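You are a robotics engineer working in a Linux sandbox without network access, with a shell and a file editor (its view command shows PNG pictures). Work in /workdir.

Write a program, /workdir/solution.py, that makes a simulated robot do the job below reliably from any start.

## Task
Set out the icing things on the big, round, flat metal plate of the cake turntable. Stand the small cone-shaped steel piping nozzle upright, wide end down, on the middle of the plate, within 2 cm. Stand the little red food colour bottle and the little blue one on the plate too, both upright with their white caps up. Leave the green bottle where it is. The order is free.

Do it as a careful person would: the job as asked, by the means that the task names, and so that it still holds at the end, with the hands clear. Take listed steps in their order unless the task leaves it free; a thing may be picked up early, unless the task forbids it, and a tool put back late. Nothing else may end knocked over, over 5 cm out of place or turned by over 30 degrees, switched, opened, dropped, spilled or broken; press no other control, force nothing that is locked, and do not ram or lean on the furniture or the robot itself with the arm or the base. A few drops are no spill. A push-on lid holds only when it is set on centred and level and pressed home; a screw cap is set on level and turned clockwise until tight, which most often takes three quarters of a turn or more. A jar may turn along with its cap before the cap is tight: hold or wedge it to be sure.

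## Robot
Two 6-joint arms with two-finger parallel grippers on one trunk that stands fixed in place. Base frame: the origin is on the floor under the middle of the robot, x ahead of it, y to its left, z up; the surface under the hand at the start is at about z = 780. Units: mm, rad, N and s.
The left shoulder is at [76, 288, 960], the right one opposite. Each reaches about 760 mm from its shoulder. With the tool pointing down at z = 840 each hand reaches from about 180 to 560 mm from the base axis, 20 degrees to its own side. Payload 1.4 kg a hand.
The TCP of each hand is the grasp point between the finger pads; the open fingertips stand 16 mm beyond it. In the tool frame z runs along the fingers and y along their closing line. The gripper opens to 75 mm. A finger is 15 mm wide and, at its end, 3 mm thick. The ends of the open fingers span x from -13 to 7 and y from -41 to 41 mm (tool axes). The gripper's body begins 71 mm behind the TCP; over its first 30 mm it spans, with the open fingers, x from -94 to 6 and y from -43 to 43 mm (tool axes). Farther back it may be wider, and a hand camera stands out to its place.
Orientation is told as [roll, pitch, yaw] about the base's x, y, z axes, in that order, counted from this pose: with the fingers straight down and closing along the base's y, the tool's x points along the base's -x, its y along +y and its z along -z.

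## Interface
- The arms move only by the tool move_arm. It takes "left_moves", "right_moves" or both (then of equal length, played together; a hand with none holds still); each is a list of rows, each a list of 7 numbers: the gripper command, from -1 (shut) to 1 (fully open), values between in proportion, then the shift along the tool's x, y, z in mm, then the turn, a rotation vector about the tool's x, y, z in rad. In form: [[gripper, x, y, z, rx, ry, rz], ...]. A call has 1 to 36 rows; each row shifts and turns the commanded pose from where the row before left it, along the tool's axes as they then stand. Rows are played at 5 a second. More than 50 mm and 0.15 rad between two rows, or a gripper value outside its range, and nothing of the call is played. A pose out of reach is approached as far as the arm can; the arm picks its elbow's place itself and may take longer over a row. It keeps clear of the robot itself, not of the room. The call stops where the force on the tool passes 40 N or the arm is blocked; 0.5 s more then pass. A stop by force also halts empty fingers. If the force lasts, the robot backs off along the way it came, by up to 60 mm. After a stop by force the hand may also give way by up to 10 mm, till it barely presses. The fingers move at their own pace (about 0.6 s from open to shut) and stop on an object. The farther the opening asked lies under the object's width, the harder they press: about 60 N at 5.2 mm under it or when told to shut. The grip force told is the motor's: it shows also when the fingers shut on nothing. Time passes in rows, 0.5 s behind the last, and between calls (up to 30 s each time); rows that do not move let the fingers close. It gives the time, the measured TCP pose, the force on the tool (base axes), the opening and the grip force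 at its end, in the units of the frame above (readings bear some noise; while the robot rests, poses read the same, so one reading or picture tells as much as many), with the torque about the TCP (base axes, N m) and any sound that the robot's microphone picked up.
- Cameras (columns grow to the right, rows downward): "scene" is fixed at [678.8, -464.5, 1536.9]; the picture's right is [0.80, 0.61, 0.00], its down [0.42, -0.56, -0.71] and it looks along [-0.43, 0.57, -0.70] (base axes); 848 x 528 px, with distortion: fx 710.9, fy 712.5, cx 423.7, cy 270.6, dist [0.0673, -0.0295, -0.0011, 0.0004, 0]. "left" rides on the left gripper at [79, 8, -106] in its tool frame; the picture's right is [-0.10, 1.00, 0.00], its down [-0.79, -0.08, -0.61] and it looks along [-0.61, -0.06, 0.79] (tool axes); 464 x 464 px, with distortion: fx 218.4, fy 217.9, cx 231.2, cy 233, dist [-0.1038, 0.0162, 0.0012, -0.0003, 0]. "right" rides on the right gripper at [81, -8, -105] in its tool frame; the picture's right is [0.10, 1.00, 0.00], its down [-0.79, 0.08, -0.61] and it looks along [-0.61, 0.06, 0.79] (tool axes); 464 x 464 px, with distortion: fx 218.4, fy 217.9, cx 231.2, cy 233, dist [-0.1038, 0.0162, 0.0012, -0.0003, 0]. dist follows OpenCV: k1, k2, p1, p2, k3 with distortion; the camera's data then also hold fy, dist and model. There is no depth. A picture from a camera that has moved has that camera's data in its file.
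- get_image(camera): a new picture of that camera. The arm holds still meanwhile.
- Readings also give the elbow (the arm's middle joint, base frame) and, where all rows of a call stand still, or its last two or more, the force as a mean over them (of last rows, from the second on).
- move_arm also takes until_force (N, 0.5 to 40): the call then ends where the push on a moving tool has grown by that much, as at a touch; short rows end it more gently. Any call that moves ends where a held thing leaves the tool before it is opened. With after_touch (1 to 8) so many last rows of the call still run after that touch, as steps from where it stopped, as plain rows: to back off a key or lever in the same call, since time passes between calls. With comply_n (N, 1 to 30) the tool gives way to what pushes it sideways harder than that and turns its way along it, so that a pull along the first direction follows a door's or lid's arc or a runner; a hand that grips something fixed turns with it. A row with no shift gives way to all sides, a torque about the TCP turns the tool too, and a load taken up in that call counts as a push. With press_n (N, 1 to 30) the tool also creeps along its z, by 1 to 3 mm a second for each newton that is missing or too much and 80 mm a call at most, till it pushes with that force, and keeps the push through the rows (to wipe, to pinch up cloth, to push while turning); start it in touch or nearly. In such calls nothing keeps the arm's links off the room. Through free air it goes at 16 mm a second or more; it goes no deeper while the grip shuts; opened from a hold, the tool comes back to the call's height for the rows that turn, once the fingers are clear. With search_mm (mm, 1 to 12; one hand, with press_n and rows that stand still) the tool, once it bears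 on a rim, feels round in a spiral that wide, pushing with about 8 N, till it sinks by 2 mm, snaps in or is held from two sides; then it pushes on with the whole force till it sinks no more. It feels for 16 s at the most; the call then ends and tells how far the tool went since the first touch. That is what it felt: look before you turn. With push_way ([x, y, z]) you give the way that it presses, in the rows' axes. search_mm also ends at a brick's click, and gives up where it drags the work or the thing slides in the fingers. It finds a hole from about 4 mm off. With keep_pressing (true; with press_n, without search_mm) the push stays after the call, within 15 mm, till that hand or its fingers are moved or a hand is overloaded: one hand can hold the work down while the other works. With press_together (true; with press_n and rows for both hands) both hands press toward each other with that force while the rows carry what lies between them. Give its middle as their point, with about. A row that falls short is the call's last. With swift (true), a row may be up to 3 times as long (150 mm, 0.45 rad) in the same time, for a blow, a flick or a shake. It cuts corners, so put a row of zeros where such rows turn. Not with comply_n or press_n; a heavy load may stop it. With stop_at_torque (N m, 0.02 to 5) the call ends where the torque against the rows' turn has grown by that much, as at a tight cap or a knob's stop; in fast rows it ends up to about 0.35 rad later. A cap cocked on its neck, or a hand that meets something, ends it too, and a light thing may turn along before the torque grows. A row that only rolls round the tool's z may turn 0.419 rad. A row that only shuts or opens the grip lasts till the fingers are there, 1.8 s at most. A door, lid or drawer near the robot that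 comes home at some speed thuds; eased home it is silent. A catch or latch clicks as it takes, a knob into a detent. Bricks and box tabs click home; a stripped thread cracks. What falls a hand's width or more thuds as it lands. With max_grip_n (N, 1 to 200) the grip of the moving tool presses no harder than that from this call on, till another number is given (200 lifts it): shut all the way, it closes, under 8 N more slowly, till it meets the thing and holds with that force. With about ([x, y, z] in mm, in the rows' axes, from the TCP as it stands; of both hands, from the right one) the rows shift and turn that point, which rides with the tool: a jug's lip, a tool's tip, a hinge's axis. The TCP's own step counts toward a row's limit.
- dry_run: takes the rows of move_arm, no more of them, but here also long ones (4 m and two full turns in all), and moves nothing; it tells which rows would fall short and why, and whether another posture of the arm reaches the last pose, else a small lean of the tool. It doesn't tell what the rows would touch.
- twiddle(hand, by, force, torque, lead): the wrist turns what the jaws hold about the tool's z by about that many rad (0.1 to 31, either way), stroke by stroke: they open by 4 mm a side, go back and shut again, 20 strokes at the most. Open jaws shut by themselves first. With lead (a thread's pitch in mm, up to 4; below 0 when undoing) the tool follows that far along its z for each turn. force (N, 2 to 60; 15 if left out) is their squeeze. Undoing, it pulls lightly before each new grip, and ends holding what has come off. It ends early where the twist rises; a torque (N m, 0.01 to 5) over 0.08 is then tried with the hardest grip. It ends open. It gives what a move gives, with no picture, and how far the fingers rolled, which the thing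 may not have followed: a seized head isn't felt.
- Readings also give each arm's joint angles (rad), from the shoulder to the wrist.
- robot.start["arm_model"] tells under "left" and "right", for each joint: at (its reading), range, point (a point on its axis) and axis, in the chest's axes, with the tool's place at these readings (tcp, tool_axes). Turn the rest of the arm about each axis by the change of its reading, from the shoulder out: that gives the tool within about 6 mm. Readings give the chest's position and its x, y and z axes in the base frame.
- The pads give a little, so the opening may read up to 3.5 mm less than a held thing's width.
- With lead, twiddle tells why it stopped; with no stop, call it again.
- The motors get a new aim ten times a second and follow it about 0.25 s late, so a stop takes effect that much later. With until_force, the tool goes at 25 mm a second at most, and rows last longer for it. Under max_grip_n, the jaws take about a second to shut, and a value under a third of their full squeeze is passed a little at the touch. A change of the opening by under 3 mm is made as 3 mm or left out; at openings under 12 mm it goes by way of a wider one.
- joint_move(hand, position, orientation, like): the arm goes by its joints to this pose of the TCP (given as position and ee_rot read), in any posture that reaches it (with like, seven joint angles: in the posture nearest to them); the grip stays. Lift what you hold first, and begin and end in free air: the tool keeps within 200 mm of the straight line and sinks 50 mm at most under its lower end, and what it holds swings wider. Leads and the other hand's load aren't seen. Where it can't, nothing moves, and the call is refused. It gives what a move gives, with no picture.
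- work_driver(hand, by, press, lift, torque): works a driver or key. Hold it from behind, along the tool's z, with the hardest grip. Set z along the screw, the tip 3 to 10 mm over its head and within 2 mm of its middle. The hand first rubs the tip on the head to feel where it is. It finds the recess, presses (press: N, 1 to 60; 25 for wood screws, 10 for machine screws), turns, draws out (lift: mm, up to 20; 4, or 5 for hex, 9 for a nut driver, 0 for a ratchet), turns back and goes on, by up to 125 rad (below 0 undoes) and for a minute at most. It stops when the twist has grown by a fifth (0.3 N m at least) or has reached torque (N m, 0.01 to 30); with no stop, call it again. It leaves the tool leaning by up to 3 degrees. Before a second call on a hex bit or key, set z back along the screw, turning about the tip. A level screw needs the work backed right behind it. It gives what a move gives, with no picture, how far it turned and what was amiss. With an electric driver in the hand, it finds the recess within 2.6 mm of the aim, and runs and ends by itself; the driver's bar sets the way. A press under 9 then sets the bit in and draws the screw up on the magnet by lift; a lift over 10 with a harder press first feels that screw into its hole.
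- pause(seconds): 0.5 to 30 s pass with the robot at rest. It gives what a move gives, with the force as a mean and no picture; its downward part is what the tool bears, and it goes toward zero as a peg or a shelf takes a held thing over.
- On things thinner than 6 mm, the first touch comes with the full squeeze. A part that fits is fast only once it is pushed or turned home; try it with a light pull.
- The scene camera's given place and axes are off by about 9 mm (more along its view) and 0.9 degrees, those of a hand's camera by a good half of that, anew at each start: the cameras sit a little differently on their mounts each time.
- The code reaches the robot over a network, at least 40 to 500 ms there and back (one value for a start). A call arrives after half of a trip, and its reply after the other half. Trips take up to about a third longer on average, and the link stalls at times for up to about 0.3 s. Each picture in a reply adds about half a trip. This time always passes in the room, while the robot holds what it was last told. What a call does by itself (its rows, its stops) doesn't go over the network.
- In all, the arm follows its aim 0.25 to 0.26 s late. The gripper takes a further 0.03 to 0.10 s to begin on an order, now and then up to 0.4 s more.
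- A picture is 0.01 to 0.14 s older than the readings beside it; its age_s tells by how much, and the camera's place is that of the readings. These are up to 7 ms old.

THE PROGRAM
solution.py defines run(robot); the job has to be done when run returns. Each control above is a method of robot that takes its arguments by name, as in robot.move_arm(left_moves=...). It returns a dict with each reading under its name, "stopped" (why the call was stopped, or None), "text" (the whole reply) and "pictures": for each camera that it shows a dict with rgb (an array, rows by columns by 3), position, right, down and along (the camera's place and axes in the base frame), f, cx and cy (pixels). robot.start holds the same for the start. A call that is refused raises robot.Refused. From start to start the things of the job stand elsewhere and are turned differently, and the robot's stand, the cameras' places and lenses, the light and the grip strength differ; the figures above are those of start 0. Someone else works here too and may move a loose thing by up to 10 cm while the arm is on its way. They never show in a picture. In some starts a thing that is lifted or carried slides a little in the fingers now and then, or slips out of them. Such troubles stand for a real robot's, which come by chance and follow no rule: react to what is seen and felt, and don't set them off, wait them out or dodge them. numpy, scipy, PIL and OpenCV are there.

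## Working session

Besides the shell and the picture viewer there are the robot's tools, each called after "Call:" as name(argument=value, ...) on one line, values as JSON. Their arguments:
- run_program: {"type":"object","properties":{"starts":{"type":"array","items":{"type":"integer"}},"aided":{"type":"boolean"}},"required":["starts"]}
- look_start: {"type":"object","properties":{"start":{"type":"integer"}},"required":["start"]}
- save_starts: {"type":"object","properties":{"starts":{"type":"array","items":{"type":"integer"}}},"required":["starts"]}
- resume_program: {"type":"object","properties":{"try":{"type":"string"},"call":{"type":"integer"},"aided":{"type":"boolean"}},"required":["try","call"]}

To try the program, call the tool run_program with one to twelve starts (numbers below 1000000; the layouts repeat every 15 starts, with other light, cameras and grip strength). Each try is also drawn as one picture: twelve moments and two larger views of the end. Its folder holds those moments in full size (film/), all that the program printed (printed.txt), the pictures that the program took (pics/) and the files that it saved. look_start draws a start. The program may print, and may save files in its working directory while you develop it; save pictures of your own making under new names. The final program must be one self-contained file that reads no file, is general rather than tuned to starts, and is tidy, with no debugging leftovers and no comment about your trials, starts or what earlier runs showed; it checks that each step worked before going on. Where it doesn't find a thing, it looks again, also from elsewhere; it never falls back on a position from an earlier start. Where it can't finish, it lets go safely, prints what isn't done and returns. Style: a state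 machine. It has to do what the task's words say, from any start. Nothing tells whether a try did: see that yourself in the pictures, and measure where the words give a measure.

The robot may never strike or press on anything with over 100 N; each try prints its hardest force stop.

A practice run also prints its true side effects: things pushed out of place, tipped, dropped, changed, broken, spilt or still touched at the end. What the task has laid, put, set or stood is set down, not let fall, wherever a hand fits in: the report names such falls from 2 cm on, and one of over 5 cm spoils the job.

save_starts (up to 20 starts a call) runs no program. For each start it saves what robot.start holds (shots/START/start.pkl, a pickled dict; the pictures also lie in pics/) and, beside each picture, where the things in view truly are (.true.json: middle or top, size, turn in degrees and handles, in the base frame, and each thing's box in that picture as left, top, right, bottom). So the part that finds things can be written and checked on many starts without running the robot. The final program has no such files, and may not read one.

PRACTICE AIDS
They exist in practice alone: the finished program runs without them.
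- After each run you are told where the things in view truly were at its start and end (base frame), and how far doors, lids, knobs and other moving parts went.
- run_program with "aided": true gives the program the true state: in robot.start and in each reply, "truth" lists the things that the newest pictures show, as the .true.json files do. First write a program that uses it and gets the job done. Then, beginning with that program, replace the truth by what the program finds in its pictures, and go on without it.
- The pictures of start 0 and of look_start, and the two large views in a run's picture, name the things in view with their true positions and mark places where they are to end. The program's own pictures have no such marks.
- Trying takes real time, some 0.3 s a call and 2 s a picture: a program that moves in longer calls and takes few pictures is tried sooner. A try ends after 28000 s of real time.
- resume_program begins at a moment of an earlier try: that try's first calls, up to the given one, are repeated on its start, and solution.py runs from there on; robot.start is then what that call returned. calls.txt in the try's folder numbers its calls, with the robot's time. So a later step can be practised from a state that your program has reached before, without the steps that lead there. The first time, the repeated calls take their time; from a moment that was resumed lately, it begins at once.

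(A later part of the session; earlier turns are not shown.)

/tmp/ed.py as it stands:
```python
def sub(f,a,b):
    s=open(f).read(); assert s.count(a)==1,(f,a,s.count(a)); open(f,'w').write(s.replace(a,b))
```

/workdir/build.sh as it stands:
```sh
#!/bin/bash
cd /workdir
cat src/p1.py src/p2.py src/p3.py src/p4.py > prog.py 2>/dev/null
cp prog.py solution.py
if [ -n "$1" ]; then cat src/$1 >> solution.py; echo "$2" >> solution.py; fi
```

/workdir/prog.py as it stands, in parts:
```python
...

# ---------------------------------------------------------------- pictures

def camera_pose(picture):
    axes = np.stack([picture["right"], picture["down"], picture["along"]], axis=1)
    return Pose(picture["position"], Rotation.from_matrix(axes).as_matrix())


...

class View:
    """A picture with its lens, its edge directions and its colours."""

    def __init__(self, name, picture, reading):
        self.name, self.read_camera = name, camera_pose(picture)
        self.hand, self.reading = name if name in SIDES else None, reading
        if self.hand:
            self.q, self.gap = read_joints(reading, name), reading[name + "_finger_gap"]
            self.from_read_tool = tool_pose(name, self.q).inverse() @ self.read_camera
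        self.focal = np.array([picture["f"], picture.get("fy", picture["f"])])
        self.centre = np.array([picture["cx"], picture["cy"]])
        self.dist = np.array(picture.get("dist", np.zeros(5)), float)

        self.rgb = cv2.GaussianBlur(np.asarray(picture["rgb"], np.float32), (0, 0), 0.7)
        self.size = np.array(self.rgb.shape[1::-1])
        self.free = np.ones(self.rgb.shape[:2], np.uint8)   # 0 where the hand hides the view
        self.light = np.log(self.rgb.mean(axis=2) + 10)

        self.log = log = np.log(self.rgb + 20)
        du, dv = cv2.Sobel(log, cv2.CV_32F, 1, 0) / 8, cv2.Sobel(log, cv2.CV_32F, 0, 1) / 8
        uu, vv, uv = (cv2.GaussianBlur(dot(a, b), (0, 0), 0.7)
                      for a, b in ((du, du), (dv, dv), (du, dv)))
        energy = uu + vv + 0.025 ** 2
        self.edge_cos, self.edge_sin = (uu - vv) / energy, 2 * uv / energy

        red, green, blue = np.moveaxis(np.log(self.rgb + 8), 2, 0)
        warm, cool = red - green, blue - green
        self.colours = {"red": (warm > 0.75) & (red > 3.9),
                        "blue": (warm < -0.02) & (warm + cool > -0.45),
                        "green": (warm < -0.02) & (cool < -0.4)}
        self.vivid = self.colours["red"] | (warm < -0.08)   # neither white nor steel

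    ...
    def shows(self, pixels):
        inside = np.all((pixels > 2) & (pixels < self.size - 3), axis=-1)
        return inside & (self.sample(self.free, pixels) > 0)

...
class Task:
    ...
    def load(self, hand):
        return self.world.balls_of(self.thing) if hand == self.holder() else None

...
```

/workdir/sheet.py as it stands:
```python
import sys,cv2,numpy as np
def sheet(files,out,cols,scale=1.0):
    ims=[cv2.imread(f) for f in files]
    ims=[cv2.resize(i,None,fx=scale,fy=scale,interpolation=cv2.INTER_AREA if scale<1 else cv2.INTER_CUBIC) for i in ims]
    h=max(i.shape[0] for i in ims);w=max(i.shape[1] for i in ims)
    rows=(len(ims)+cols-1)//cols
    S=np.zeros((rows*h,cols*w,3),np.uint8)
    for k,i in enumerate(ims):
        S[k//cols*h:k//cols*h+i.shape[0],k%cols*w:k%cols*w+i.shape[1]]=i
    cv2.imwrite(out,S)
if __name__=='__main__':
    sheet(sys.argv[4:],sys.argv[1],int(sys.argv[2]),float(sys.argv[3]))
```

```bash
cd /workdir; cat src/p4.py
```

```text
# ---------------------------------------------------------------- moving

GRIP_FORCE, PULL_FORCE = 20, 7


def lag_range(hand, q):
    """The least and the most by which friction holds each joint back behind its aim."""
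    reach = length((tool_pose(hand, q).p - arm_base(hand))[:2])
    least = np.array([4, 0.026 * reach, 8, 7, 6, 6]) * 1e-3
    return least, 2.5 * least


class Blocked(Exception):
    """An arm didn't get where it was sent."""


class Arms:
    """Moves the arms to true poses, making up for the joints' errors and their lag."""

    def __init__(self, robot, world):
        self.robot, self.world, self.reading = robot, world, robot.start
        self.aims = {hand: read_joints(robot.start, hand) for hand in SIDES}
        self.openings = dict.fromkeys(SIDES, FULL_GAP)
        self.last_moved = "left"

    def joints(self, hand):
        return self.world.joints(hand, self.reading)

    def tool(self, hand):
        return tool_pose(hand, self.joints(hand))

    def gap(self, hand):
        return self.reading[hand + "_finger_gap"]

    def look(self, camera):
        """Take a picture, and tell which things it showed."""
        picture = self.robot.get_image(camera=camera)["pictures"][camera]
        return self.world.update(View(camera, picture, self.reading))

    def _play(self, hand, aims, **options):
        """Aim the arm at these joint angles, one a row. Tells why it stopped, if it did."""
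        fingers = 2 * self.openings[hand] / FULL_GAP - 1
        for first in range(0, len(aims), 36):
            part = aims[first:first + 36]
            poses = [tool_pose(hand, q) for q in [self.aims[hand], *part]]
            rows = [[fingers, *map(float, (b.p - a.p) @ a.R), *map(float, a.turn_to(b))]
                    for a, b in zip(poses, poses[1:])]
            self.reading = self.robot.move_arm(**{hand + "_moves": rows}, **options)
            self.last_moved = hand
            stopped = self.reading["stopped"] or next(
                (key for key in self.reading if "out of reach" in key), None)
            if stopped:
                self.aims[hand] = read_joints(self.reading, hand)
                return stopped
            self.aims[hand] = part[-1]
        return None

    def _run(self, hand, path):
        """Run through true joint angles, each aimed as far ahead as friction holds it back."""
        aims, last = [self.aims[hand]], read_joints(self.reading, hand)
        lead = aims[0] - last
        for q in path - self.world.joint_errors(hand):
            way = np.sign(q - last) * (np.abs(q - last) > 0.002)
            lead = np.where(way, way * np.clip(way * lead, *lag_range(hand, q)), lead)
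            last = np.where(way, q, last)
            aims += between(hand, aims[-1], q + lead, 45, 0.14)
        return self._play(hand, aims[1:])

    def set_fingers(self, hand, opening, force=GRIP_FORCE):
        self.openings[hand] = opening
        self._play(hand, [self.aims[hand]] * 2, max_grip_n=force)

    def relax(self, hand):
        """Aim the arm at where it is, so that it presses on nothing."""
        self._play(hand, between(hand, self.aims[hand], read_joints(self.reading, hand), 45, 0.14))

    def follow(self, hand, vias):
        """Go through these joint angles, in free air."""
        path = [self.joints(hand)]
        for q in vias:
            path += between(hand, path[-1], q, 30, 0.11)
        stopped = self._run(hand, np.array(path))
        if stopped or length(self.tool(hand).p - tool_pose(hand, path[-1]).p) > 25:
            raise Blocked(stopped or "the arm fell short")
        # Rows are relative, so the aim is only reckoned; it can't be far from a free arm.
        q = read_joints(self.reading, hand)
        _, most = lag_range(hand, q)
        self.aims[hand] = np.clip(self.aims[hand], q - 1.2 * most, q + 1.2 * most)

    def slide(self, hand, pose, step=8):
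        """Go straight to a pose. Tells why the arm stopped, if it did."""
        path = [joint_angles(hand, p) for p in self.tool(hand).steps_to(pose, step, 0.06)]
        if any(q is None for q in path):
            raise Blocked("out of reach")
        return self._run(hand, np.array(path))

    def miss(self, hand, pose):
        """How far the tool is from a pose; height counts half."""
        tool = self.tool(hand)
        return max(length((tool.p - pose.p) * (1, 1, 0.5)), 50 * length(tool.turn_to(pose)))

    def settle(self, hand, pose, tolerance):
        """Go straight to a pose, and correct until the tool is there."""
        for _ in range(6):
            if self.miss(hand, pose) < tolerance:
                return
            stopped = self.slide(hand, pose)
            if stopped:
                raise Blocked(stopped)
        if self.miss(hand, pose) > tolerance + 5:
            raise Blocked("the arm fell short")

    def touch_down(self, hand, pose):
        """Sink to a pose at which the tool is due to touch, and on till it sinks no more."""
        stopped = self.slide(hand, pose.shifted(-2 * UP), step=3)
        for _ in range(0 if stopped else 8):
            before = self.tool(hand).p[2]
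            depth = 5 + max(0, pose.p[2] - before)
            if self.slide(hand, pose.shifted(-depth * UP), 3) or self.tool(hand).p[2] > before - 1:
                break
        self.relax(hand)


# ---------------------------------------------------------------- the job

MOST_STEPS = 300
MOST_MOVES = 12         # of one thing; after half of them, the other things go first
MOST_SETBACKS = 8       # within one move
MOST_SEARCHES = 14      # looks in a row for things that aren't found


class State(Enum):
    SURVEY = auto()     # look until it is known where the things are
    CHOOSE = auto()     # pick the next thing, and plan its move
    APPROACH = auto()   # bring the hand over it
    DESCEND = auto()    # bring the open hand before it
    ALIGN = auto()      # get it between the fingers, by sight
    GRASP = auto()
    CARRY = auto()
    SET_DOWN = auto()
    RELEASE = auto()
    PULL = auto()       # draw a lying thing to where it can be stood up
    CHECK = auto()      # look over the finished work
    RECOVER = auto()    # after a slip, a miss or a stop
    LET_GO = auto()     # lay down what can't be brought to any place
    FINISH = auto()
    DONE = auto()


class Task:
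    """Each state is a method of the same name that returns the next state."""

    def __init__(self, robot):
        self.robot, self.world = robot, World(robot.start)
        self.arms, self.planner = Arms(robot, self.world), Planner(self.world)
        self.wanted = [self.world.nozzle, self.world.red, self.world.blue]
        self.thing = self.grip = self.way = None    # the move in hand; way is a Place or a Pull
        self.felt_gap = 0
        self.moves, self.setbacks = dict.fromkeys(self.wanted, 0), 0
        self.viewpoints = []                        # tool poses looked from since the last move
        self.checked = False

    def run(self):
        for camera in ("scene", *SIDES):
            self.world.update(View(camera, self.robot.start["pictures"][camera], self.robot.start))
        state, steps = State.SURVEY, 0
        while state is not State.DONE:
            steps += 1
            if steps > MOST_STEPS or self.setbacks > MOST_SETBACKS:
                state = State.LET_GO if self.holder() else State.FINISH
            try:
                state = getattr(self, state.name.lower())()
            except (Blocked, self.robot.Refused) as trouble:
                print(f"{state.name}: {trouble}")
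                state = State.RECOVER

    # ---- helpers

    def in_place(self, thing):
        if thing.posture != "standing" or thing.floor != PLATE_Z or thing.dropped:
            return False
        off_centre = length(self.world.pose_of(thing).p - self.world.plate)
        if thing is self.world.nozzle:
            return off_centre < 12
        return off_centre < 106 and (off_centre > 55 or self.in_place(self.world.nozzle))

    def holder(self):
        """The hand that is thought to hold the thing, if any."""
        return self.thing and self.thing.hand

    def load(self, hand):
        return self.world.balls_of(self.thing) if hand == self.holder() else None

    def still_held(self):
        """Feel whether the thing is there, and whether it has slid."""
        gap = self.arms.gap(self.grip.hand)
        if gap < 4:
            return False
        if gap < self.felt_gap - 1.5:
            print(f"the {self.thing.name} has slid in the fingers")
            self.world.feel(self.thing, gap)
            self.felt_gap = gap
        return True

    def taking_pose(self):
        return self.planner.taking_pose(self.thing, self.grip)

    def before_thing(self):
        return joint_angles(self.grip.hand, self.taking_pose().backed_off(STAND_OFF))

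    def setting_pose(self):
        return self.planner.setting_pose(self.way, self.world.pose_of(self.thing))

    def route(self, hand, goal):
        gap = max(self.arms.gap(hand), self.arms.openings[hand])
        room = Room(self.world, hand)
        route = goal is not None and room.route(self.arms.joints(hand), goal, gap, self.load(hand))
        if not route:
            raise Blocked("no clear way")
        return route

    def travel(self, hand, goal):
        across, down = self.route(hand, goal)
        self.arms.follow(hand, across + down)

    def park(self, hand):
        if length(self.arms.joints(hand) - parked(hand)) > 0.2:
            self.travel(hand, parked(hand))

    def inspect(self, target, thing):
        """Look at a point from a new place near by, and tell which things showed."""
        def dislike(option):
            cost, hand, q = option
            pose = tool_pose(hand, q)
            return (cost + 1.5 * (hand != self.arms.last_moved)
                    + 5 * sum(pose.distance(earlier) < 60 for earlier in self.viewpoints))

        for _, hand, q in sorted(self.planner.viewpoints(target, thing), key=dislike)[:6]:
            self.park(OTHER_HAND[hand])
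            if Room(self.world, hand).route(self.arms.joints(hand), q, FULL_GAP):
                self.viewpoints.append(tool_pose(hand, q))
                self.travel(hand, q)
                return self.arms.look(hand)
        self.viewpoints.append(Pose(target))
        return self.arms.look("scene")

    def glance(self, *cameras):
        """Look at the thing till a camera has it in view. Tells whether one had."""
        return any(self.thing in self.arms.look(camera) or not self.thing.sightings
                   for camera in cameras)

    def look_round_rim(self, hand):
        """Move the hand out from over the plate, and look at the thing from there."""
        room, q, gap = Room(self.world, hand), self.arms.joints(hand), self.arms.gap(hand)
        out = heading(azimuth(self.world.middle_of(self.thing) - self.world.plate))
        for distance, lift in itertools.product((100, 70, 40), (0, 40)):
            aside = room.moved(q, distance * out + lift * UP)
            if aside is not None and room.is_open(aside, gap) and room.route(q, aside, gap):
                self.travel(hand, aside)
                self.arms.look(hand)
                return

    def start_afresh(self, planned):
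        """Shun the pose that was planned, and look until the thing is seen to stay put."""
        self.world.shunned.append(planned)
        for _ in range(4):
            if self.thing not in self.arms.look(self.grip.hand) or self.thing.sightings > 1:
                break
        return State.SURVEY

    def plan_holds(self, planned, limit):
        """Whether the thing is still about where it was, with room for the hand."""
        if not self.thing.sightings or planned.distance(self.taking_pose()) > limit:
            return False
        room = Room(self.world, self.grip.hand)
        return room.cost(self.taking_pose(), self.grip.opening, least=0) < math.inf

    def check_place(self, camera):
        """Look whether there is still room for the held thing, and for the hand to leave it."""
        self.arms.look(camera)
        room = Room(self.world, self.grip.hand)
        stood = self.thing.shape.balls_at(Pose(self.world.plate + self.way.offset))
        if (room.clearances(*stood)[3:].min() < 12
                or room.cost(self.setting_pose(), self.grip.opening, least=0) == math.inf):
            raise Blocked(f"no room to stand the {self.thing.name} where it was to go")

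    def withdraw(self, hand):
        """Open the fingers and draw them back the way they came in, as far as the arm can."""
        self.arms.set_fingers(hand, self.grip.opening)
        for pose in map(self.arms.tool(hand).backed_off, np.linspace(STAND_OFF, 10, 6)):
            if joint_angles(hand, pose) is not None:
                self.arms.settle(hand, pose, 4)
                return

    # ---- states

    def survey(self):
        world = self.world
        if not world.plate_known:
            for hand in SIDES:
                self.park(hand)
            for camera in ("scene", *SIDES):
                self.arms.look(camera)
            return State.SURVEY if world.plate_known else State.FINISH
        doubtful = [thing for thing in self.wanted if thing.sightings < 2]
        if not doubtful or len(self.viewpoints) >= MOST_SEARCHES:
            return State.CHOOSE
        thing = max(doubtful, key=lambda thing: thing.posture is not None)
        if thing.posture:
            sightings = thing.sightings
            if thing not in self.inspect(world.middle_of(thing), thing):
                thing.sightings = sightings
                world.doubt(thing)
        else:
            thing.may_lie |= len(self.viewpoints) > MOST_SEARCHES / 2
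            self.inspect(world.likeliest_spot(thing), thing)
        return State.SURVEY

    def choose(self):
        self.planner.note_table()
        for thing in sorted(self.wanted, key=lambda thing: self.moves[thing] >= MOST_MOVES / 2):
            if not thing.sightings or self.in_place(thing) or self.moves[thing] >= MOST_MOVES:
                continue
            grip, way = self.planner.best_move(thing)
            if not grip and thing.posture == "lying":
                grip, way = self.planner.best_pull(thing)
            if grip:
                self.thing, self.grip, self.way = thing, grip, way
                self.moves[thing] += 1
                self.setbacks, self.checked = 0, False
                return State.APPROACH
        return State.FINISH if self.checked else State.CHECK

    def approach(self):
        hand, planned = self.grip.hand, self.taking_pose()
        self.park(OTHER_HAND[hand])
        across, _ = self.route(hand, self.before_thing())
        self.arms.follow(hand, across)
        self.viewpoints = []
        if not self.glance(hand):
            self.look_round_rim(hand)
        return State.DESCEND if self.plan_holds(planned, 15) else self.start_afresh(planned)

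    def descend(self):
        hand, planned = self.grip.hand, self.taking_pose()
        self.arms.openings[hand] = self.grip.opening
        self.travel(hand, self.before_thing())
        self.arms.settle(hand, planned.backed_off(STAND_OFF), 3)
        self.glance(hand, "scene", OTHER_HAND[hand])
        return State.ALIGN if self.plan_holds(planned, 10) else self.start_afresh(planned)

    def align(self):
        hand, lying = self.grip.hand, self.thing.posture == "lying"
        hover = 6 * lying * UP      # fingertips that rub on the plate would turn it
        self.arms.settle(hand, self.taking_pose().shifted(hover).backed_off(20), 3)
        self.thing.may_lie = True
        for _ in range(4):
            planned = self.taking_pose()
            self.arms.settle(hand, planned.shifted(hover), 1.8)
            self.arms.relax(hand)
            self.arms.look(hand)
            if not self.plan_holds(planned, 10):
                self.arms.settle(hand, planned.backed_off(STAND_OFF), 4)
                return self.start_afresh(planned)
            if self.arms.miss(hand, self.taking_pose().shifted(hover)) < 3:
                break
        if lying:
            self.arms.touch_down(hand, self.taking_pose().shifted(-OVER_FLOOR * UP))
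        return State.PULL if isinstance(self.way, Pull) else State.GRASP

    def grasp(self):
        hand, thing = self.grip.hand, self.thing
        self.arms.set_fingers(hand, 0, thing.shape.force)
        if not 0.5 * self.grip.width < self.arms.gap(hand) < self.grip.width + 5:
            raise Blocked(f"missed the {thing.name}")
        self.felt_gap = max(self.arms.gap(hand), self.grip.width - 2)
        lift = self.planner.first_lift(thing)
        self.world.hold(thing, hand, self.arms.tool(hand))
        self.arms.settle(hand, self.arms.tool(hand).shifted(lift * UP), min(3, lift / 3))
        return State.CARRY if self.still_held() else State.RECOVER

    def carry(self):
        self.check_place("scene")
        hand, over = self.grip.hand, self.setting_pose().shifted(OVER_PLACE * UP)
        across, down = self.route(hand, joint_angles(hand, over))
        self.arms.follow(hand, across + down[:-2])
        if not self.still_held():
            return State.RECOVER
        self.arms.settle(hand, self.setting_pose().shifted(OVER_PLACE * UP), 4)
        return State.SET_DOWN if self.still_held() else State.RECOVER

    def set_down(self):
        hand = self.grip.hand
        self.check_place(hand)
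        self.arms.settle(hand, self.setting_pose().shifted(10 * UP), 3)
        if not self.still_held():
            return State.RECOVER
        self.arms.touch_down(hand, self.setting_pose())
        return State.RELEASE if self.still_held() else State.RECOVER

    def release(self):
        hand, thing = self.grip.hand, self.thing
        pose = self.arms.tool(hand) @ self.world.pose_of(thing)
        self.world.put(thing, pose, PLATE_Z + self.way.offset[2])
        self.withdraw(hand)
        self.arms.look(hand)
        return State.SURVEY

    def pull(self):
        hand, thing, planned = self.grip.hand, self.thing, self.taking_pose()
        middle = self.world.middle_of(thing)
        poses = self.way.poses(planned.shifted(OVER_FLOOR * UP), middle)
        path = [joint_angles(hand, pose) for pose in poses]
        if any(q is None for q in path):
            raise Blocked("out of reach")
        self.world.lose(thing, middle + self.way.shift / 2)
        self.arms.set_fingers(hand, 0, PULL_FORCE)
        self.arms.follow(hand, path)
        self.arms.touch_down(hand, poses[-1].shifted(-2 * OVER_FLOOR * UP))
        self.withdraw(hand)
        return self.start_afresh(planned)

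    def check(self):
        """Have each thing seen once more, with the hand well away from it."""
        for thing in self.wanted:
            thing.sightings = min(thing.sightings, 1)
        self.checked, self.viewpoints = True, []
        self.inspect(self.world.plate + 20 * UP, self.world.nozzle)
        return State.SURVEY

    def recover(self):
        hand, thing = self.arms.last_moved, self.thing
        self.setbacks += 1
        self.arms.relax(hand)
        if self.holder() and self.still_held():
            self.world.shunned += [self.arms.tool(hand), self.setting_pose()]
            grip = replace(self.grip, held=self.world.pose_of(thing))
            _, self.way = self.planner.best_place(thing, grip)
            return State.CARRY if self.way and self.setbacks < 4 else State.LET_GO
        if self.holder():
            print(f"the {thing.name} has slipped out of the fingers")
            thing.dropped = True
            self.world.lose(thing, self.arms.tool(hand).p)
            self.arms.set_fingers(hand, self.grip.opening)
        else:
            self.world.shunned.append(self.arms.tool(hand))
            if self.grip and hand == self.grip.hand:
                self.give_way(hand)
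        self.arms.look(hand)
        self.arms.look("scene")
        return State.SURVEY

    def give_way(self, hand):
        """Shun the grip that failed, draw the hand back, and take nothing for granted."""
        if self.thing.posture:
            self.world.shunned.append(self.taking_pose())
            self.thing.sightings, self.thing.may_lie = 0, True
        if self.setbacks < 3:
            self.withdraw(hand)

    def let_go(self):
        hand, thing = self.grip.hand, self.thing
        room, q = Room(self.world, hand), self.arms.joints(hand)
        while (lower := room.moved(q, -3 * UP)) is not None:
            if room.arm_clearances(lower, self.felt_gap, self.load(hand)).min() < -2:
                break
            q = lower
        with suppress(Blocked, self.robot.Refused):
            self.arms.follow(hand, [q])
        thing.dropped = True
        self.world.lose(thing, self.arms.tool(hand).p)
        self.withdraw(hand)
        return State.SURVEY

    def finish(self):
        for hand in SIDES:
            with suppress(Blocked, self.robot.Refused):
                self.park(hand)
        for thing in self.wanted:
            if not self.in_place(thing):
                print(f"not done: the {thing.name} hasn't been stood in its place")
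        return State.DONE


def run(robot):
    Task(robot).run()
```

```bash
cd /workdir; ls runs/036_start135 runs/036_start135/film; cat runs/036_start135/printed.txt; ls runs/036_start135/pics | wc -l; cat runs/036_start135/calls.txt | head -150
```

```text
runs/036_start135:
calls.txt
film
film.png
pics
printed.txt
solution.py

runs/036_start135/film:
00_0s.png
01_38s.png
02_79s.png
03_131s.png
04_188s.png
05_267s.png
06_320s.png
07_424s.png
08_543s.png
09_626s.png
10_699s.png
11_802s.png
CARRY: stopped in row 8 (left hand): the held thing left the tool; the commanded pose is now the measured one
the piping nozzle has slipped out of the fingers
ALIGN: the arm fell short
ALIGN: the arm fell short
ALIGN: the arm fell short
ALIGN: the arm fell short
ALIGN: the arm fell short
ALIGN: the arm fell short
ALIGN: the arm fell short
GRASP: missed the piping nozzle
GRASP: missed the piping nozzle
GRASP: missed the piping nozzle
not done: the piping nozzle hasn't been stood in its place
200
1 5.9 s move_arm
2 8.6 s move_arm
3 9.0 s get_image
4 16.4 s move_arm
5 16.8 s get_image
6 19.8 s move_arm
7 20.2 s get_image
8 22.4 s move_arm
9 24.0 s move_arm
10 25.1 s move_arm
11 25.6 s get_image
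12 29.3 s move_arm
13 30.7 s move_arm
14 31.1 s get_image
15 34.9 s move_arm
16 36.1 s move_arm
17 37.9 s move_arm
18 38.3 s get_image
19 40.5 s get_image
20 44.6 s move_arm
21 45.1 s get_image
22 53.9 s move_arm
23 54.4 s get_image
24 57.3 s move_arm
25 57.8 s get_image
26 59.7 s move_arm
27 61.4 s move_arm
28 62.6 s move_arm
29 63.1 s get_image
30 65.2 s move_arm
31 66.8 s move_arm
32 68.0 s move_arm
33 72.8 s move_arm
34 76.7 s move_arm
35 78.8 s move_arm
36 80.4 s move_arm
37 81.6 s move_arm
38 83.3 s move_arm
39 85.5 s move_arm
40 86.0 s get_image
41 89.0 s get_image
42 102.5 s move_arm
43 103.0 s get_image
44 105.9 s move_arm
45 106.4 s get_image
46 108.2 s move_arm
47 109.8 s move_arm
48 111.0 s move_arm
49 112.2 s move_arm
50 113.3 s move_arm
51 113.8 s get_image
52 115.9 s move_arm
53 117.5 s move_arm
54 118.7 s move_arm
55 124.3 s move_arm
56 126.9 s move_arm
57 128.5 s move_arm
58 130.0 s move_arm
59 131.2 s move_arm
60 133.0 s move_arm
61 135.2 s move_arm
62 135.6 s get_image
63 138.4 s get_image
64 143.7 s move_arm
65 144.1 s get_image
66 148.0 s move_arm
67 148.5 s get_image
68 150.4 s move_arm
69 151.9 s move_arm
70 153.3 s move_arm
71 154.8 s move_arm
72 156.1 s move_arm
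73 157.5 s move_arm
74 158.9 s move_arm
75 160.0 s move_arm
76 161.4 s move_arm
77 163.6 s move_arm
78 164.0 s get_image
79 164.8 s get_image
80 171.3 s move_arm
81 171.8 s get_image
82 178.4 s move_arm
83 178.9 s get_image
84 181.4 s move_arm
85 181.9 s get_image
86 183.8 s move_arm
87 185.3 s move_arm
88 186.7 s move_arm
89 188.1 s move_arm
90 189.4 s move_arm
91 190.8 s move_arm
92 192.2 s move_arm
93 193.4 s move_arm
94 194.7 s move_arm
95 196.9 s move_arm
96 197.4 s get_image
97 198.1 s get_image
98 204.6 s move_arm
99 205.0 s get_image
100 211.6 s move_arm
101 212.0 s get_image
102 214.5 s move_arm
103 215.0 s get_image
104 216.9 s move_arm
105 218.4 s move_arm
106 219.8 s move_arm
107 221.2 s move_arm
108 222.6 s move_arm
109 223.9 s move_arm
110 225.3 s move_arm
111 226.5 s move_arm
112 227.8 s move_arm
113 230.0 s move_arm
114 230.5 s get_image
115 231.2 s get_image
116 237.7 s move_arm
117 238.2 s get_image
118 253.0 s move_arm
119 253.4 s get_image
120 257.1 s move_arm
121 257.6 s get_image
122 260.1 s move_arm
123 261.7 s move_arm
124 262.8 s move_arm
125 263.3 s get_image
126 267.4 s move_arm
127 268.8 s move_arm
128 269.2 s get_image
129 274.4 s move_arm
130 276.4 s move_arm
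131 276.9 s get_image
132 279.0 s move_arm
133 280.9 s move_arm
134 282.4 s move_arm
135 283.6 s move_arm
136 285.4 s move_arm
137 287.6 s move_arm
138 288.0 s get_image
139 296.0 s move_arm
140 302.7 s move_arm
141 303.1 s get_image
142 306.6 s move_arm
143 308.4 s move_arm
144 309.9 s move_arm
145 311.3 s move_arm
146 312.7 s move_arm
147 314.2 s move_arm
148 315.4 s move_arm
149 315.9 s get_image
150 318.3 s move_arm
```

View /workdir/runs/036_start135/film.png

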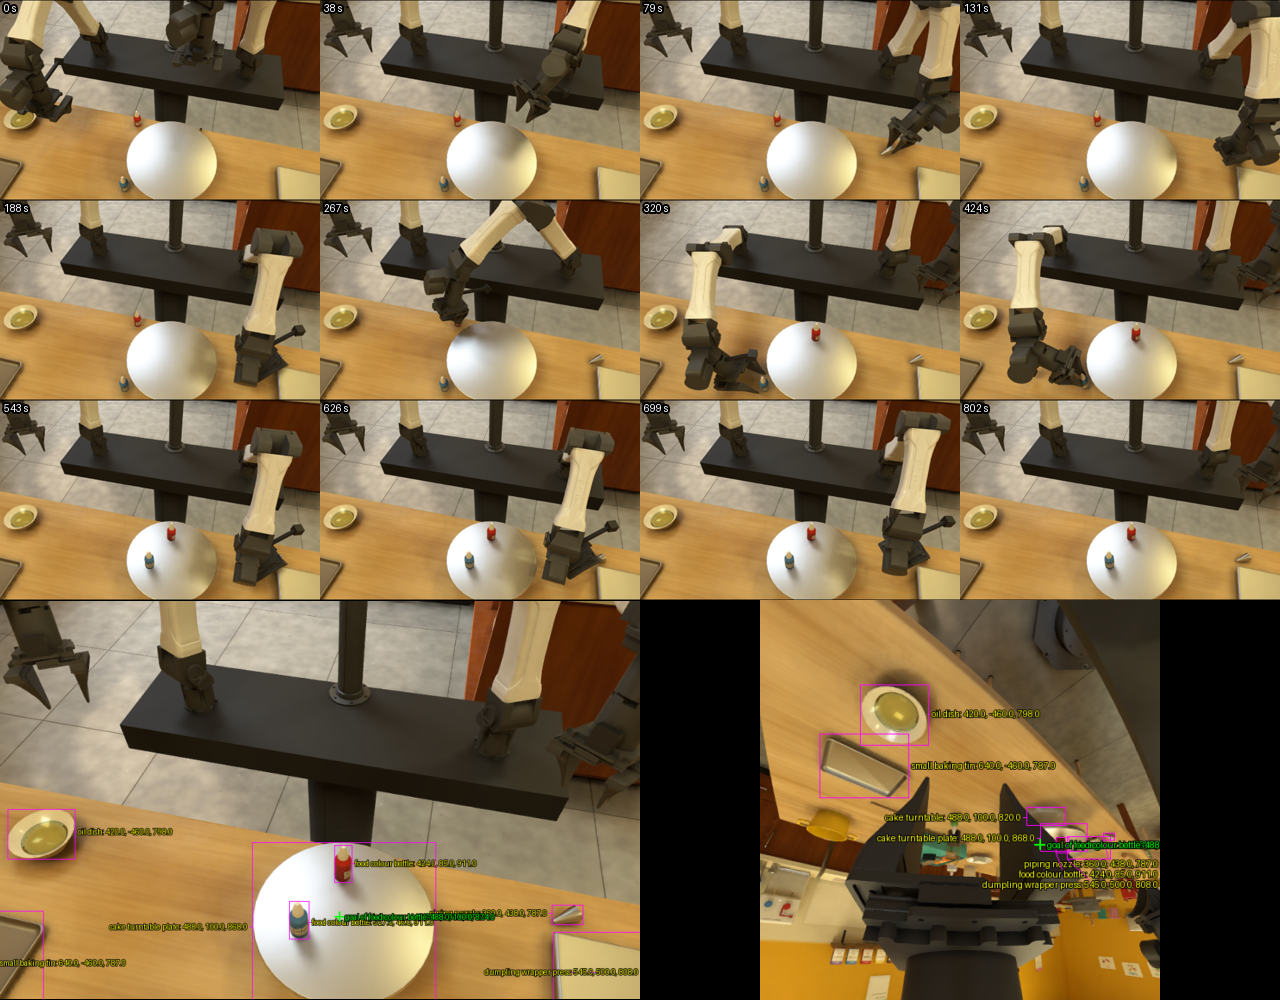

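```bash
cd /workdir; python3 sheet.py /tmp/s1.png 2 0.9 runs/036_start135/film/02_79s.png runs/036_start135/film/03_131s.png runs/036_start135/film/04_188s.png runs/036_start135/film/09_626s.png; ls runs/036_start135/pics | grep png | tr '\n' ' '
```

```text
000_left.png 000_right.png 000_scene.png 004_left.png 007_left.png 009_left.png 014_left.png 018_scene.png 023_left.png 024_scene.png 026_left.png 029_left.png 031_left.png 036_left.png 051_left.png 052_left.png 055_left.png 057_left.png 064_left.png 078_left.png 079_left.png 082_left.png 085_left.png 097_left.png 098_scene.png 100_left.png 103_left.png 105_left.png 117_left.png 118_scene.png 120_left.png 123_left.png 125_left.png 137_left.png 138_scene.png 140_left.png 143_left.png 145_left.png 149_left.png 153_scene.png 156_left.png 164_left.png 168_right.png 176_right.png 199_right.png 200_scene.png 203_right.png 210_right.png 224_right.png 230_right.png 238_right.png 247_right.png 253_scene.png 256_right.png 269_right.png 272_left.png 274_left.png 286_left.png 287_scene.png 289_left.png 291_left.png 293_left.png 305_left.png 306_scene.png 308_left.png 310_left.png 312_left.png 324_left.png 325_scene.png 327_left.png 329_left.png 331_left.png 340_left.png 349_left.png 357_left.png 365_left.png 374_left.png 375_scene.png 377_left.png 379_left.png 381_left.png 390_left.png 399_left.png 407_left.png 415_left.png 424_left.png 425_scene.png 427_left.png 429_left.png 431_left.png 440_left.png 448_left.png 457_left.png 465_left.png 474_left.png 475_scene.png 477_left.png 479_left.png 481_left.png 483_left.png 
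```

View /tmp/s1.png

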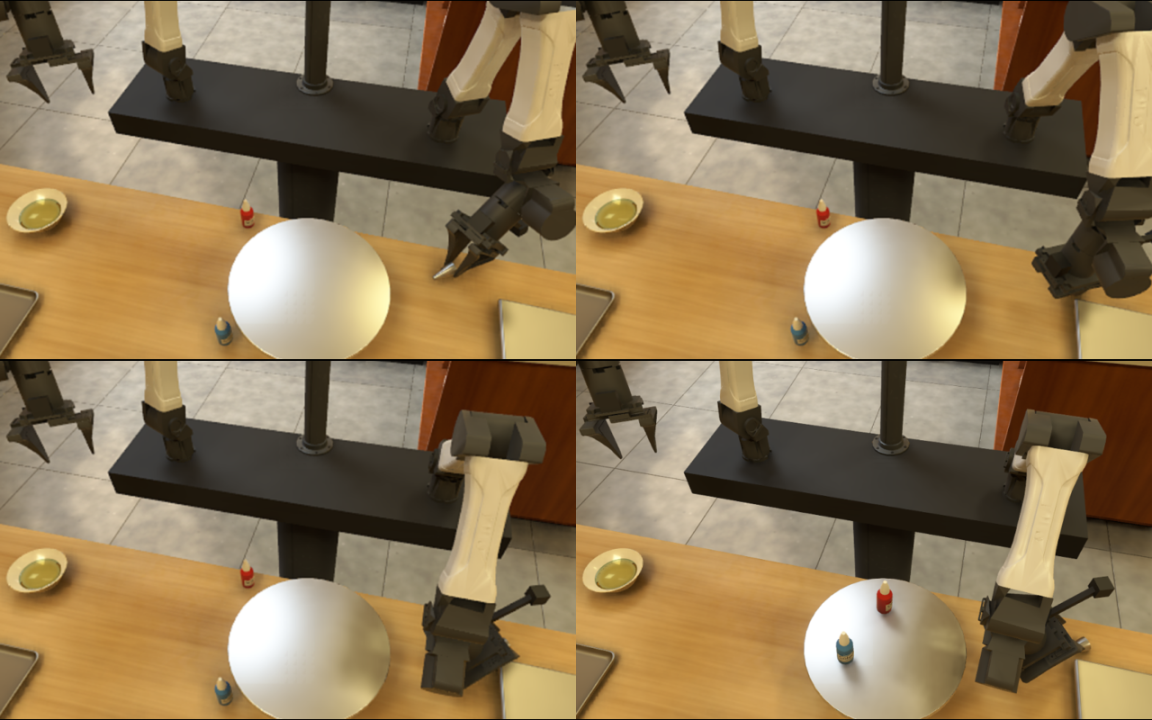

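```bash
cd /workdir/runs/036_start135/pics; python3 ../../../sheet.py /tmp/s2.png 4 0.8 023_left.png 026_left.png 031_left.png 036_left.png 051_left.png 052_left.png 055_left.png 064_left.png 078_left.png 082_left.png 085_left.png 097_left.png 340_left.png 365_left.png 374_left.png 424_left.png
```

```text
(no output)
```

View /tmp/s2.png

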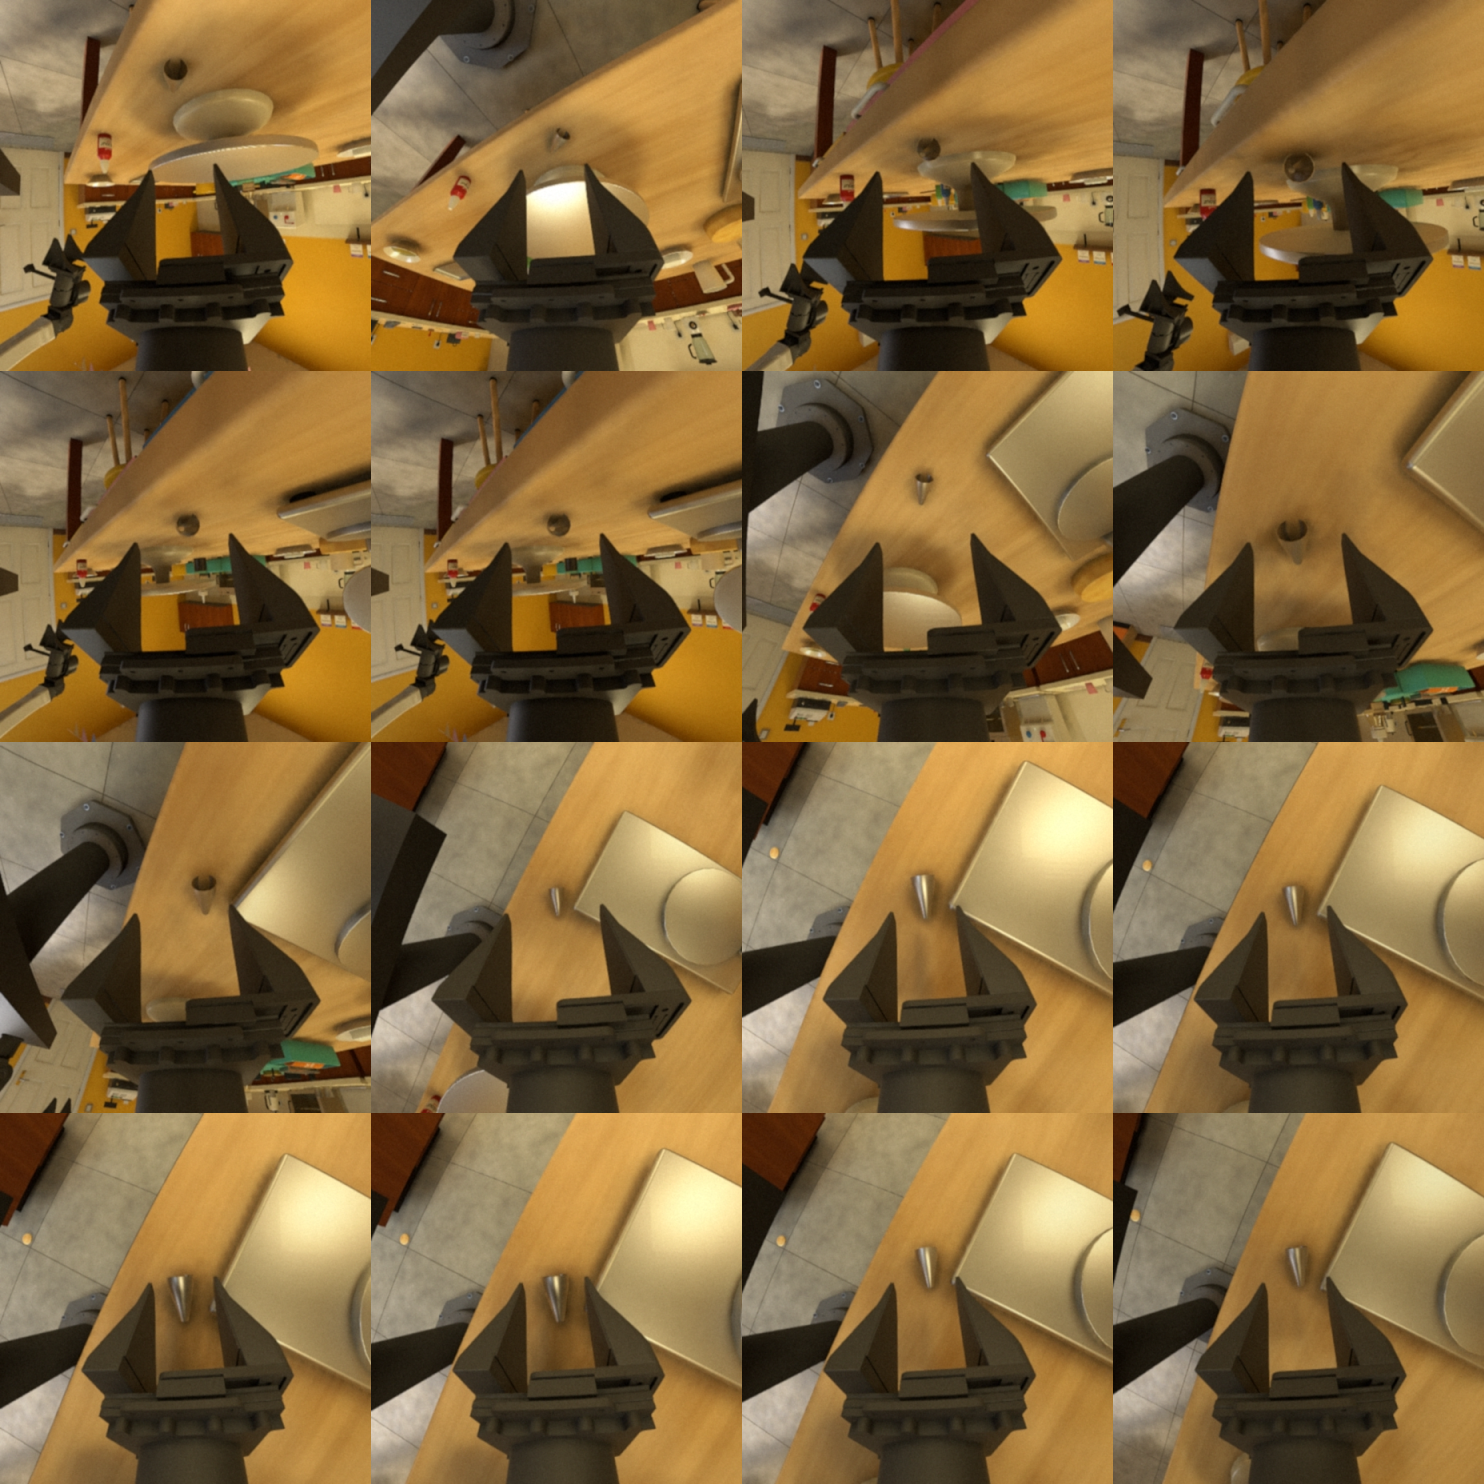

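```bash
cd /workdir; ls shots | head -80 | tr '\n' ' '; ls shots/0 shots/0/pics; python3 - <<'E'
import json,glob,numpy as np
for s in range(15):
    things={}
    for f in glob.glob(f'shots/{s}/pics/*.true.json'):
        d=json.load(open(f))
        if s==0 and not things: print(str(d)[:700])
        L=d if isinstance(d,list) else d.get('things',d)
        for t in L:
            things[(t.get('name'),tuple(np.round(t.get('middle',t.get('top')))))]=t
    pl=[t for (n,_),t in things.items() if n=='cake turntable plate'][0]
    c=np.array(pl.get('middle',pl.get('top')))
    out=[]
    for (n,p),t in things.items():
        if 'turntable' in n or 'bottle' in n and 'colour' in n or 'nozzle' in n: continue
        p=np.array(p)
        if np.linalg.norm((p-c)[:2])<700: out.append(f"{n} {p.astype(int).tolist()} size {np.round(t['size']).astype(int).tolist()} turn {t.get('turn')}")
    print(s,c[:2],out)
E
```

```text
0 1 10 11 12 13 14 15 16 17 18 19 2 3 4 5 6 7 8 9 shots/0:
pics
start.pkl

shots/0/pics:
000_left.json
000_left.png
000_left.true.json
000_right.json
000_right.png
000_right.true.json
000_scene.json
000_scene.png
000_scene.true.json
{'time_s': 0.0, 'things': [{'name': 'piping nozzle', 'centre': [332.0, 170.0, 801.0], 'size': [25.0, 22.0, 43.0], 'yaw': -122.0, 'tilt': 0, 'foot_top_z': [780.0, 823.0], 'box': [498, 272, 507, 282]}, {'name': 'cake turntable plate top', 'top': [488.0, 100.0, 874.0], 'size': [180.0, 180.0], 'yaw': 90.0}, {'name': 'food colour bottle', 'centre': [334.0, -56.0, 817.0], 'size': [26.0, 26.0, 74.0], 'yaw': 160.0, 'tilt': 0, 'foot_top_z': [780.0, 854.0], 'box': [395, 359, 417, 406]}, {'name': 'food colour bottle', 'centre': [571.0, -23.0, 817.0], 'size': [26.0, 26.0, 74.0], 'yaw': 172.0, 'tilt': 0, 'foot_top_z': [780.0, 854.0], 'box': [574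, 445, 603, 493]}, {'name': 'oil dish', 'centre': [420.0, -4AttributeError: 'NoneType' object has no attribute 'rint'

The above exception was the direct cause of the following exception:

Traceback (most recent call last):
  File "<stdin>", line 9, in <module>
TypeError: loop of ufunc does not support argument 0 of type NoneType which has no callable rint method
```

```bash
cd /workdir; python3 - <<'E'
import json,glob,numpy as np
for s in range(15):
    things={}
    for f in glob.glob(f'shots/{s}/pics/*.true.json'):
        for t in json.load(open(f))['things']:
            p=t.get('centre',t.get('top'))
            if p is None: continue
            things[(t['name'],tuple(p))]=t
    c=[np.array(p) for (n,p),t in things.items() if n.startswith('cake turntable plate')][0]
    out=[]
    for (n,p),t in things.items():
        if 'turntable' in n or 'colour' in n or 'nozzle' in n: continue
        p=np.array(p)
        if np.linalg.norm((p-c)[:2])<650 and len(t['size'])==3:
            a=np.radians(t['yaw']); R=np.array([[np.cos(a),np.sin(a)],[-np.sin(a),np.cos(a)]])
            d=np.abs(R@(c-p)[:2])-np.array(t['size'][:2])/2
            d=np.linalg.norm(np.maximum(d,0))
            out.append((round(d),f"{n} {(p-c)[:2].astype(int).tolist()} sz {np.round(t['size']).astype(int).tolist()}"))
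    print(s,c[:2],sorted(out)[:3])
E
```

```text
0 [488. 100.] [(467, 'small baking tin [152, -560] sz [200, 140, 15]'), (505, 'oil dish [-68, -560] sz [110, 105, 37]')]Traceback (most recent call last):
  File "<stdin>", line 14, in <module>
KeyError: 'size'
```

```bash
cd /workdir; python3 - <<'E'
import json,glob,numpy as np
for s in range(15):
    things={}
    for f in glob.glob(f'shots/{s}/pics/*.true.json')+glob.glob(f'shots/{s+15}/pics/*.true.json'):
        for t in json.load(open(f))['things']:
            p=t.get('centre',t.get('top'))
            if p is None: continue
            things[(t['name'],tuple(p))]=t
    c=[np.array(p) for (n,p),t in things.items() if n.startswith('cake turntable plate')][0]
    out=[]
    for (n,p),t in things.items():
        if 'turntable' in n or 'colour' in n or 'nozzle' in n: continue
        p=np.array(p)
        if np.linalg.norm((p-c)[:2])<650 and len(t.get('size',[]))==3:
            a=np.radians(t['yaw']); R=np.array([[np.cos(a),np.sin(a)],[-np.sin(a),np.cos(a)]])
            d=np.abs(R@(c-p)[:2])-np.array(t['size'][:2])/2
            d=np.linalg.norm(np.maximum(d,0))
            out.append((round(d),f"{n} {(p-c)[:2].astype(int).tolist()} {np.round(t['size']).astype(int).tolist()}"))
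    print(s,c[:2],sorted(out)[:3])
E
ls runs | tail -50 | tr '\n' ' '
```

```text
0 [488. 100.] [(424, 'pastry brush [312, -400] [189, 36, 10]'), (467, 'small baking tin [152, -560] [200, 140, 15]'), (505, 'oil dish [-68, -560] [110, 105, 37]')]
1 [520.  -4.] [(369, 'dumpling wrapper press [25, 454] [170, 300, 55]'), (453, 'oil dish [-100, -506] [110, 105, 37]')]
2 [470.  53.] [(298, 'chocolate sauce bottle [300, -150] [56, 56, 158]'), (310, 'lid [300, -150] [38, 38, 50]'), (362, 'dumpling wrapper press [25, 447] [170, 300, 55]')]
3 [597. 100.] [(520, 'oil dish [-177, -560] [110, 105, 37]')]
4 [470. 232.] [(233, 'dumpling wrapper press [25, 318] [170, 300, 55]'), (468, 'pastry brush [280, -482] [189, 36, 10]'), (589, 'oil dish [-100, -642] [110, 105, 37]')]
5 [520. 154.] [(261, 'dumpling wrapper press [25, 346] [170, 300, 55]'), (445, 'pastry brush [280, -454] [189, 36, 10]'), (516, 'small baking tin [120, -614] [200, 140, 15]')]
6 [480. 150.] [(430, 'pastry brush [320, -400] [189, 36, 10]'), (469, 'small baking tin [160, -560] [200, 140, 15]'), (505, 'oil dish [-60, -560] [110, 105, 37]')]
7 [623. 100.] [(315, 'dumpling wrapper press [-28, 400] [170, 300, 55]')]
8 [643. 100.] [(315, 'dumpling wrapper press [-48, 400] [170, 300, 55]')]
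9 [488. 150.] [(467, 'small baking tin [152, -560] [200, 140, 15]'), (505, 'oil dish [-68, -560] [110, 105, 37]')]
10 [570.  25.] [(390, 'dumpling wrapper press [25, 475] [170, 300, 55]')]
11 [570.  90.] [(375, 'dumpling wrapper press [25, 460] [170, 300, 55]'), (403, 'small baking tin [120, -500] [200, 140, 15]'), (448, 'oil dish [-100, -500] [110, 105, 37]')]
12 [483. 150.] [(427, 'pastry brush [317, -400] [189, 36, 10]'), (468, 'small baking tin [157, -560] [200, 140, 15]'), (505, 'oil dish [-63, -560] [110, 105, 37]')]
13 [520. 189.] [(433, 'pastry brush [280, -439] [189, 36, 10]'), (501, 'small baking tin [120, -599] [200, 140, 15]'), (546, 'oil dish [-100, -599] [110, 105, 37]')]
14 [438. 100.] [(298, 'chocolate sauce bottle [300, -150] [56, 56, 158]'), (310, 'lid [300, -150] [38, 38, 50]'), (424, 'pastry brush [312, -400] [189, 36, 10]')]
023_start74 024_start61 024_start62 024_start64 024_start68 024_start69 024_start70 024_start71 024_start73 025_start100 025_start101 025_start102 025_start103 025_start104 025_start105 025_start106 025_start107 026_start106 027_start108 027_start109 027_start110 027_start111 027_start112 027_start113 027_start114 027_start119 027_start121 027_start122 027_start123 027_start124 028_start112 029_start112 030_start112 031_start112 032_start112 033_start112 034_start112 035_start112 036_start135 036_start136 036_start137 036_start138 036_start139 036_start140 036_start141 036_start142 036_start143 036_start144 036_start145 036_start149 
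```

```bash
cd /workdir; cp -r src src_v3; cat /tmp/ed.py; python3 - <<'E'
import sys; sys.path.insert(0,'/tmp')
from ed import sub
sub('src/p2.py','''        red, green, blue = np.moveaxis(np.log(self.rgb + 8), 2, 0)
        warm, cool = red - green, blue - green
        self.colours = {"red": (warm > 0.75) & (red > 3.9),
''','''        warm, cool = tints(self.rgb)
        self.wood = (np.abs(warm - WOOD_TINT[0]) < 0.13) & (np.abs(cool - WOOD_TINT[1]) < 0.2)
        self.colours = {"red": (warm > 0.75) & (self.rgb[..., 0] > 41),
''')
sub('src/p2.py','''class View:
''','''def tints(rgb):
    """Logarithms of red and of blue over green, freed of the cast that the table's wood shows."""
    log = np.log(rgb + 8)
    ratios = log[..., ::2] - log[..., 1:2]
    lit_wood = np.all(np.abs(ratios - WOOD_TINT) < (0.25, 0.2), axis=-1) & (rgb[..., 0] > 100)
    if lit_wood.mean() > 0.005:
        ratios -= np.median(ratios[lit_wood], axis=0) - WOOD_TINT
    return np.moveaxis(ratios, 2, 0)


class View:
''')
sub('src/p2.py','''# ---------------------------------------------------------------- pictures

''','''# ---------------------------------------------------------------- pictures

WOOD_TINT = np.array([0.3, -0.65])


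''')
E
./build.sh; cat > t_wood.py <<'E'
import sys,cv2,numpy as np
from prog import *
out=[]
for f in sys.argv[2:]:
    rgb=cv2.imread(f)[...,::-1]
    b=cv2.GaussianBlur(np.asarray(rgb,np.float32),(0,0),0.7)
    warm,cool=tints(b)
    wood=(np.abs(warm-0.3)<0.13)&(np.abs(cool+0.65)<0.2)
    im=rgb.copy(); im[~wood]=(im[~wood]*0.5+np.array([0,60,127])).astype(np.uint8)
    h=330; im=cv2.resize(im,(int(im.shape[1]*h/im.shape[0]),h),interpolation=cv2.INTER_AREA)
    out.append(im)
rows=[];row=[];w=0
for im in out:
    if w+im.shape[1]>1700: rows.append(row);row=[];w=0
    row.append(im);w+=im.shape[1]
rows.append(row)
S=np.zeros((330*len(rows),1700,3),np.uint8)
for i,r in enumerate(rows):
    r=np.hstack(r); S[330*i:330*i+330,:r.shape[1]]=r
cv2.imwrite(sys.argv[1],S[...,::-1])
E
python3 t_wood.py /tmp/w.png shots/{2,4,5,7,14,16}/pics/000_scene.png runs/036_start135/pics/{026,055,064,082,340}_left.png runs/036_start142/pics/{067,069,080}_right.png shots/4/pics/000_left.png shots/2/pics/000_right.png
```

```text
def sub(f,a,b):
    s=open(f).read(); assert s.count(a)==1,(f,a,s.count(a)); open(f,'w').write(s.replace(a,b))
```

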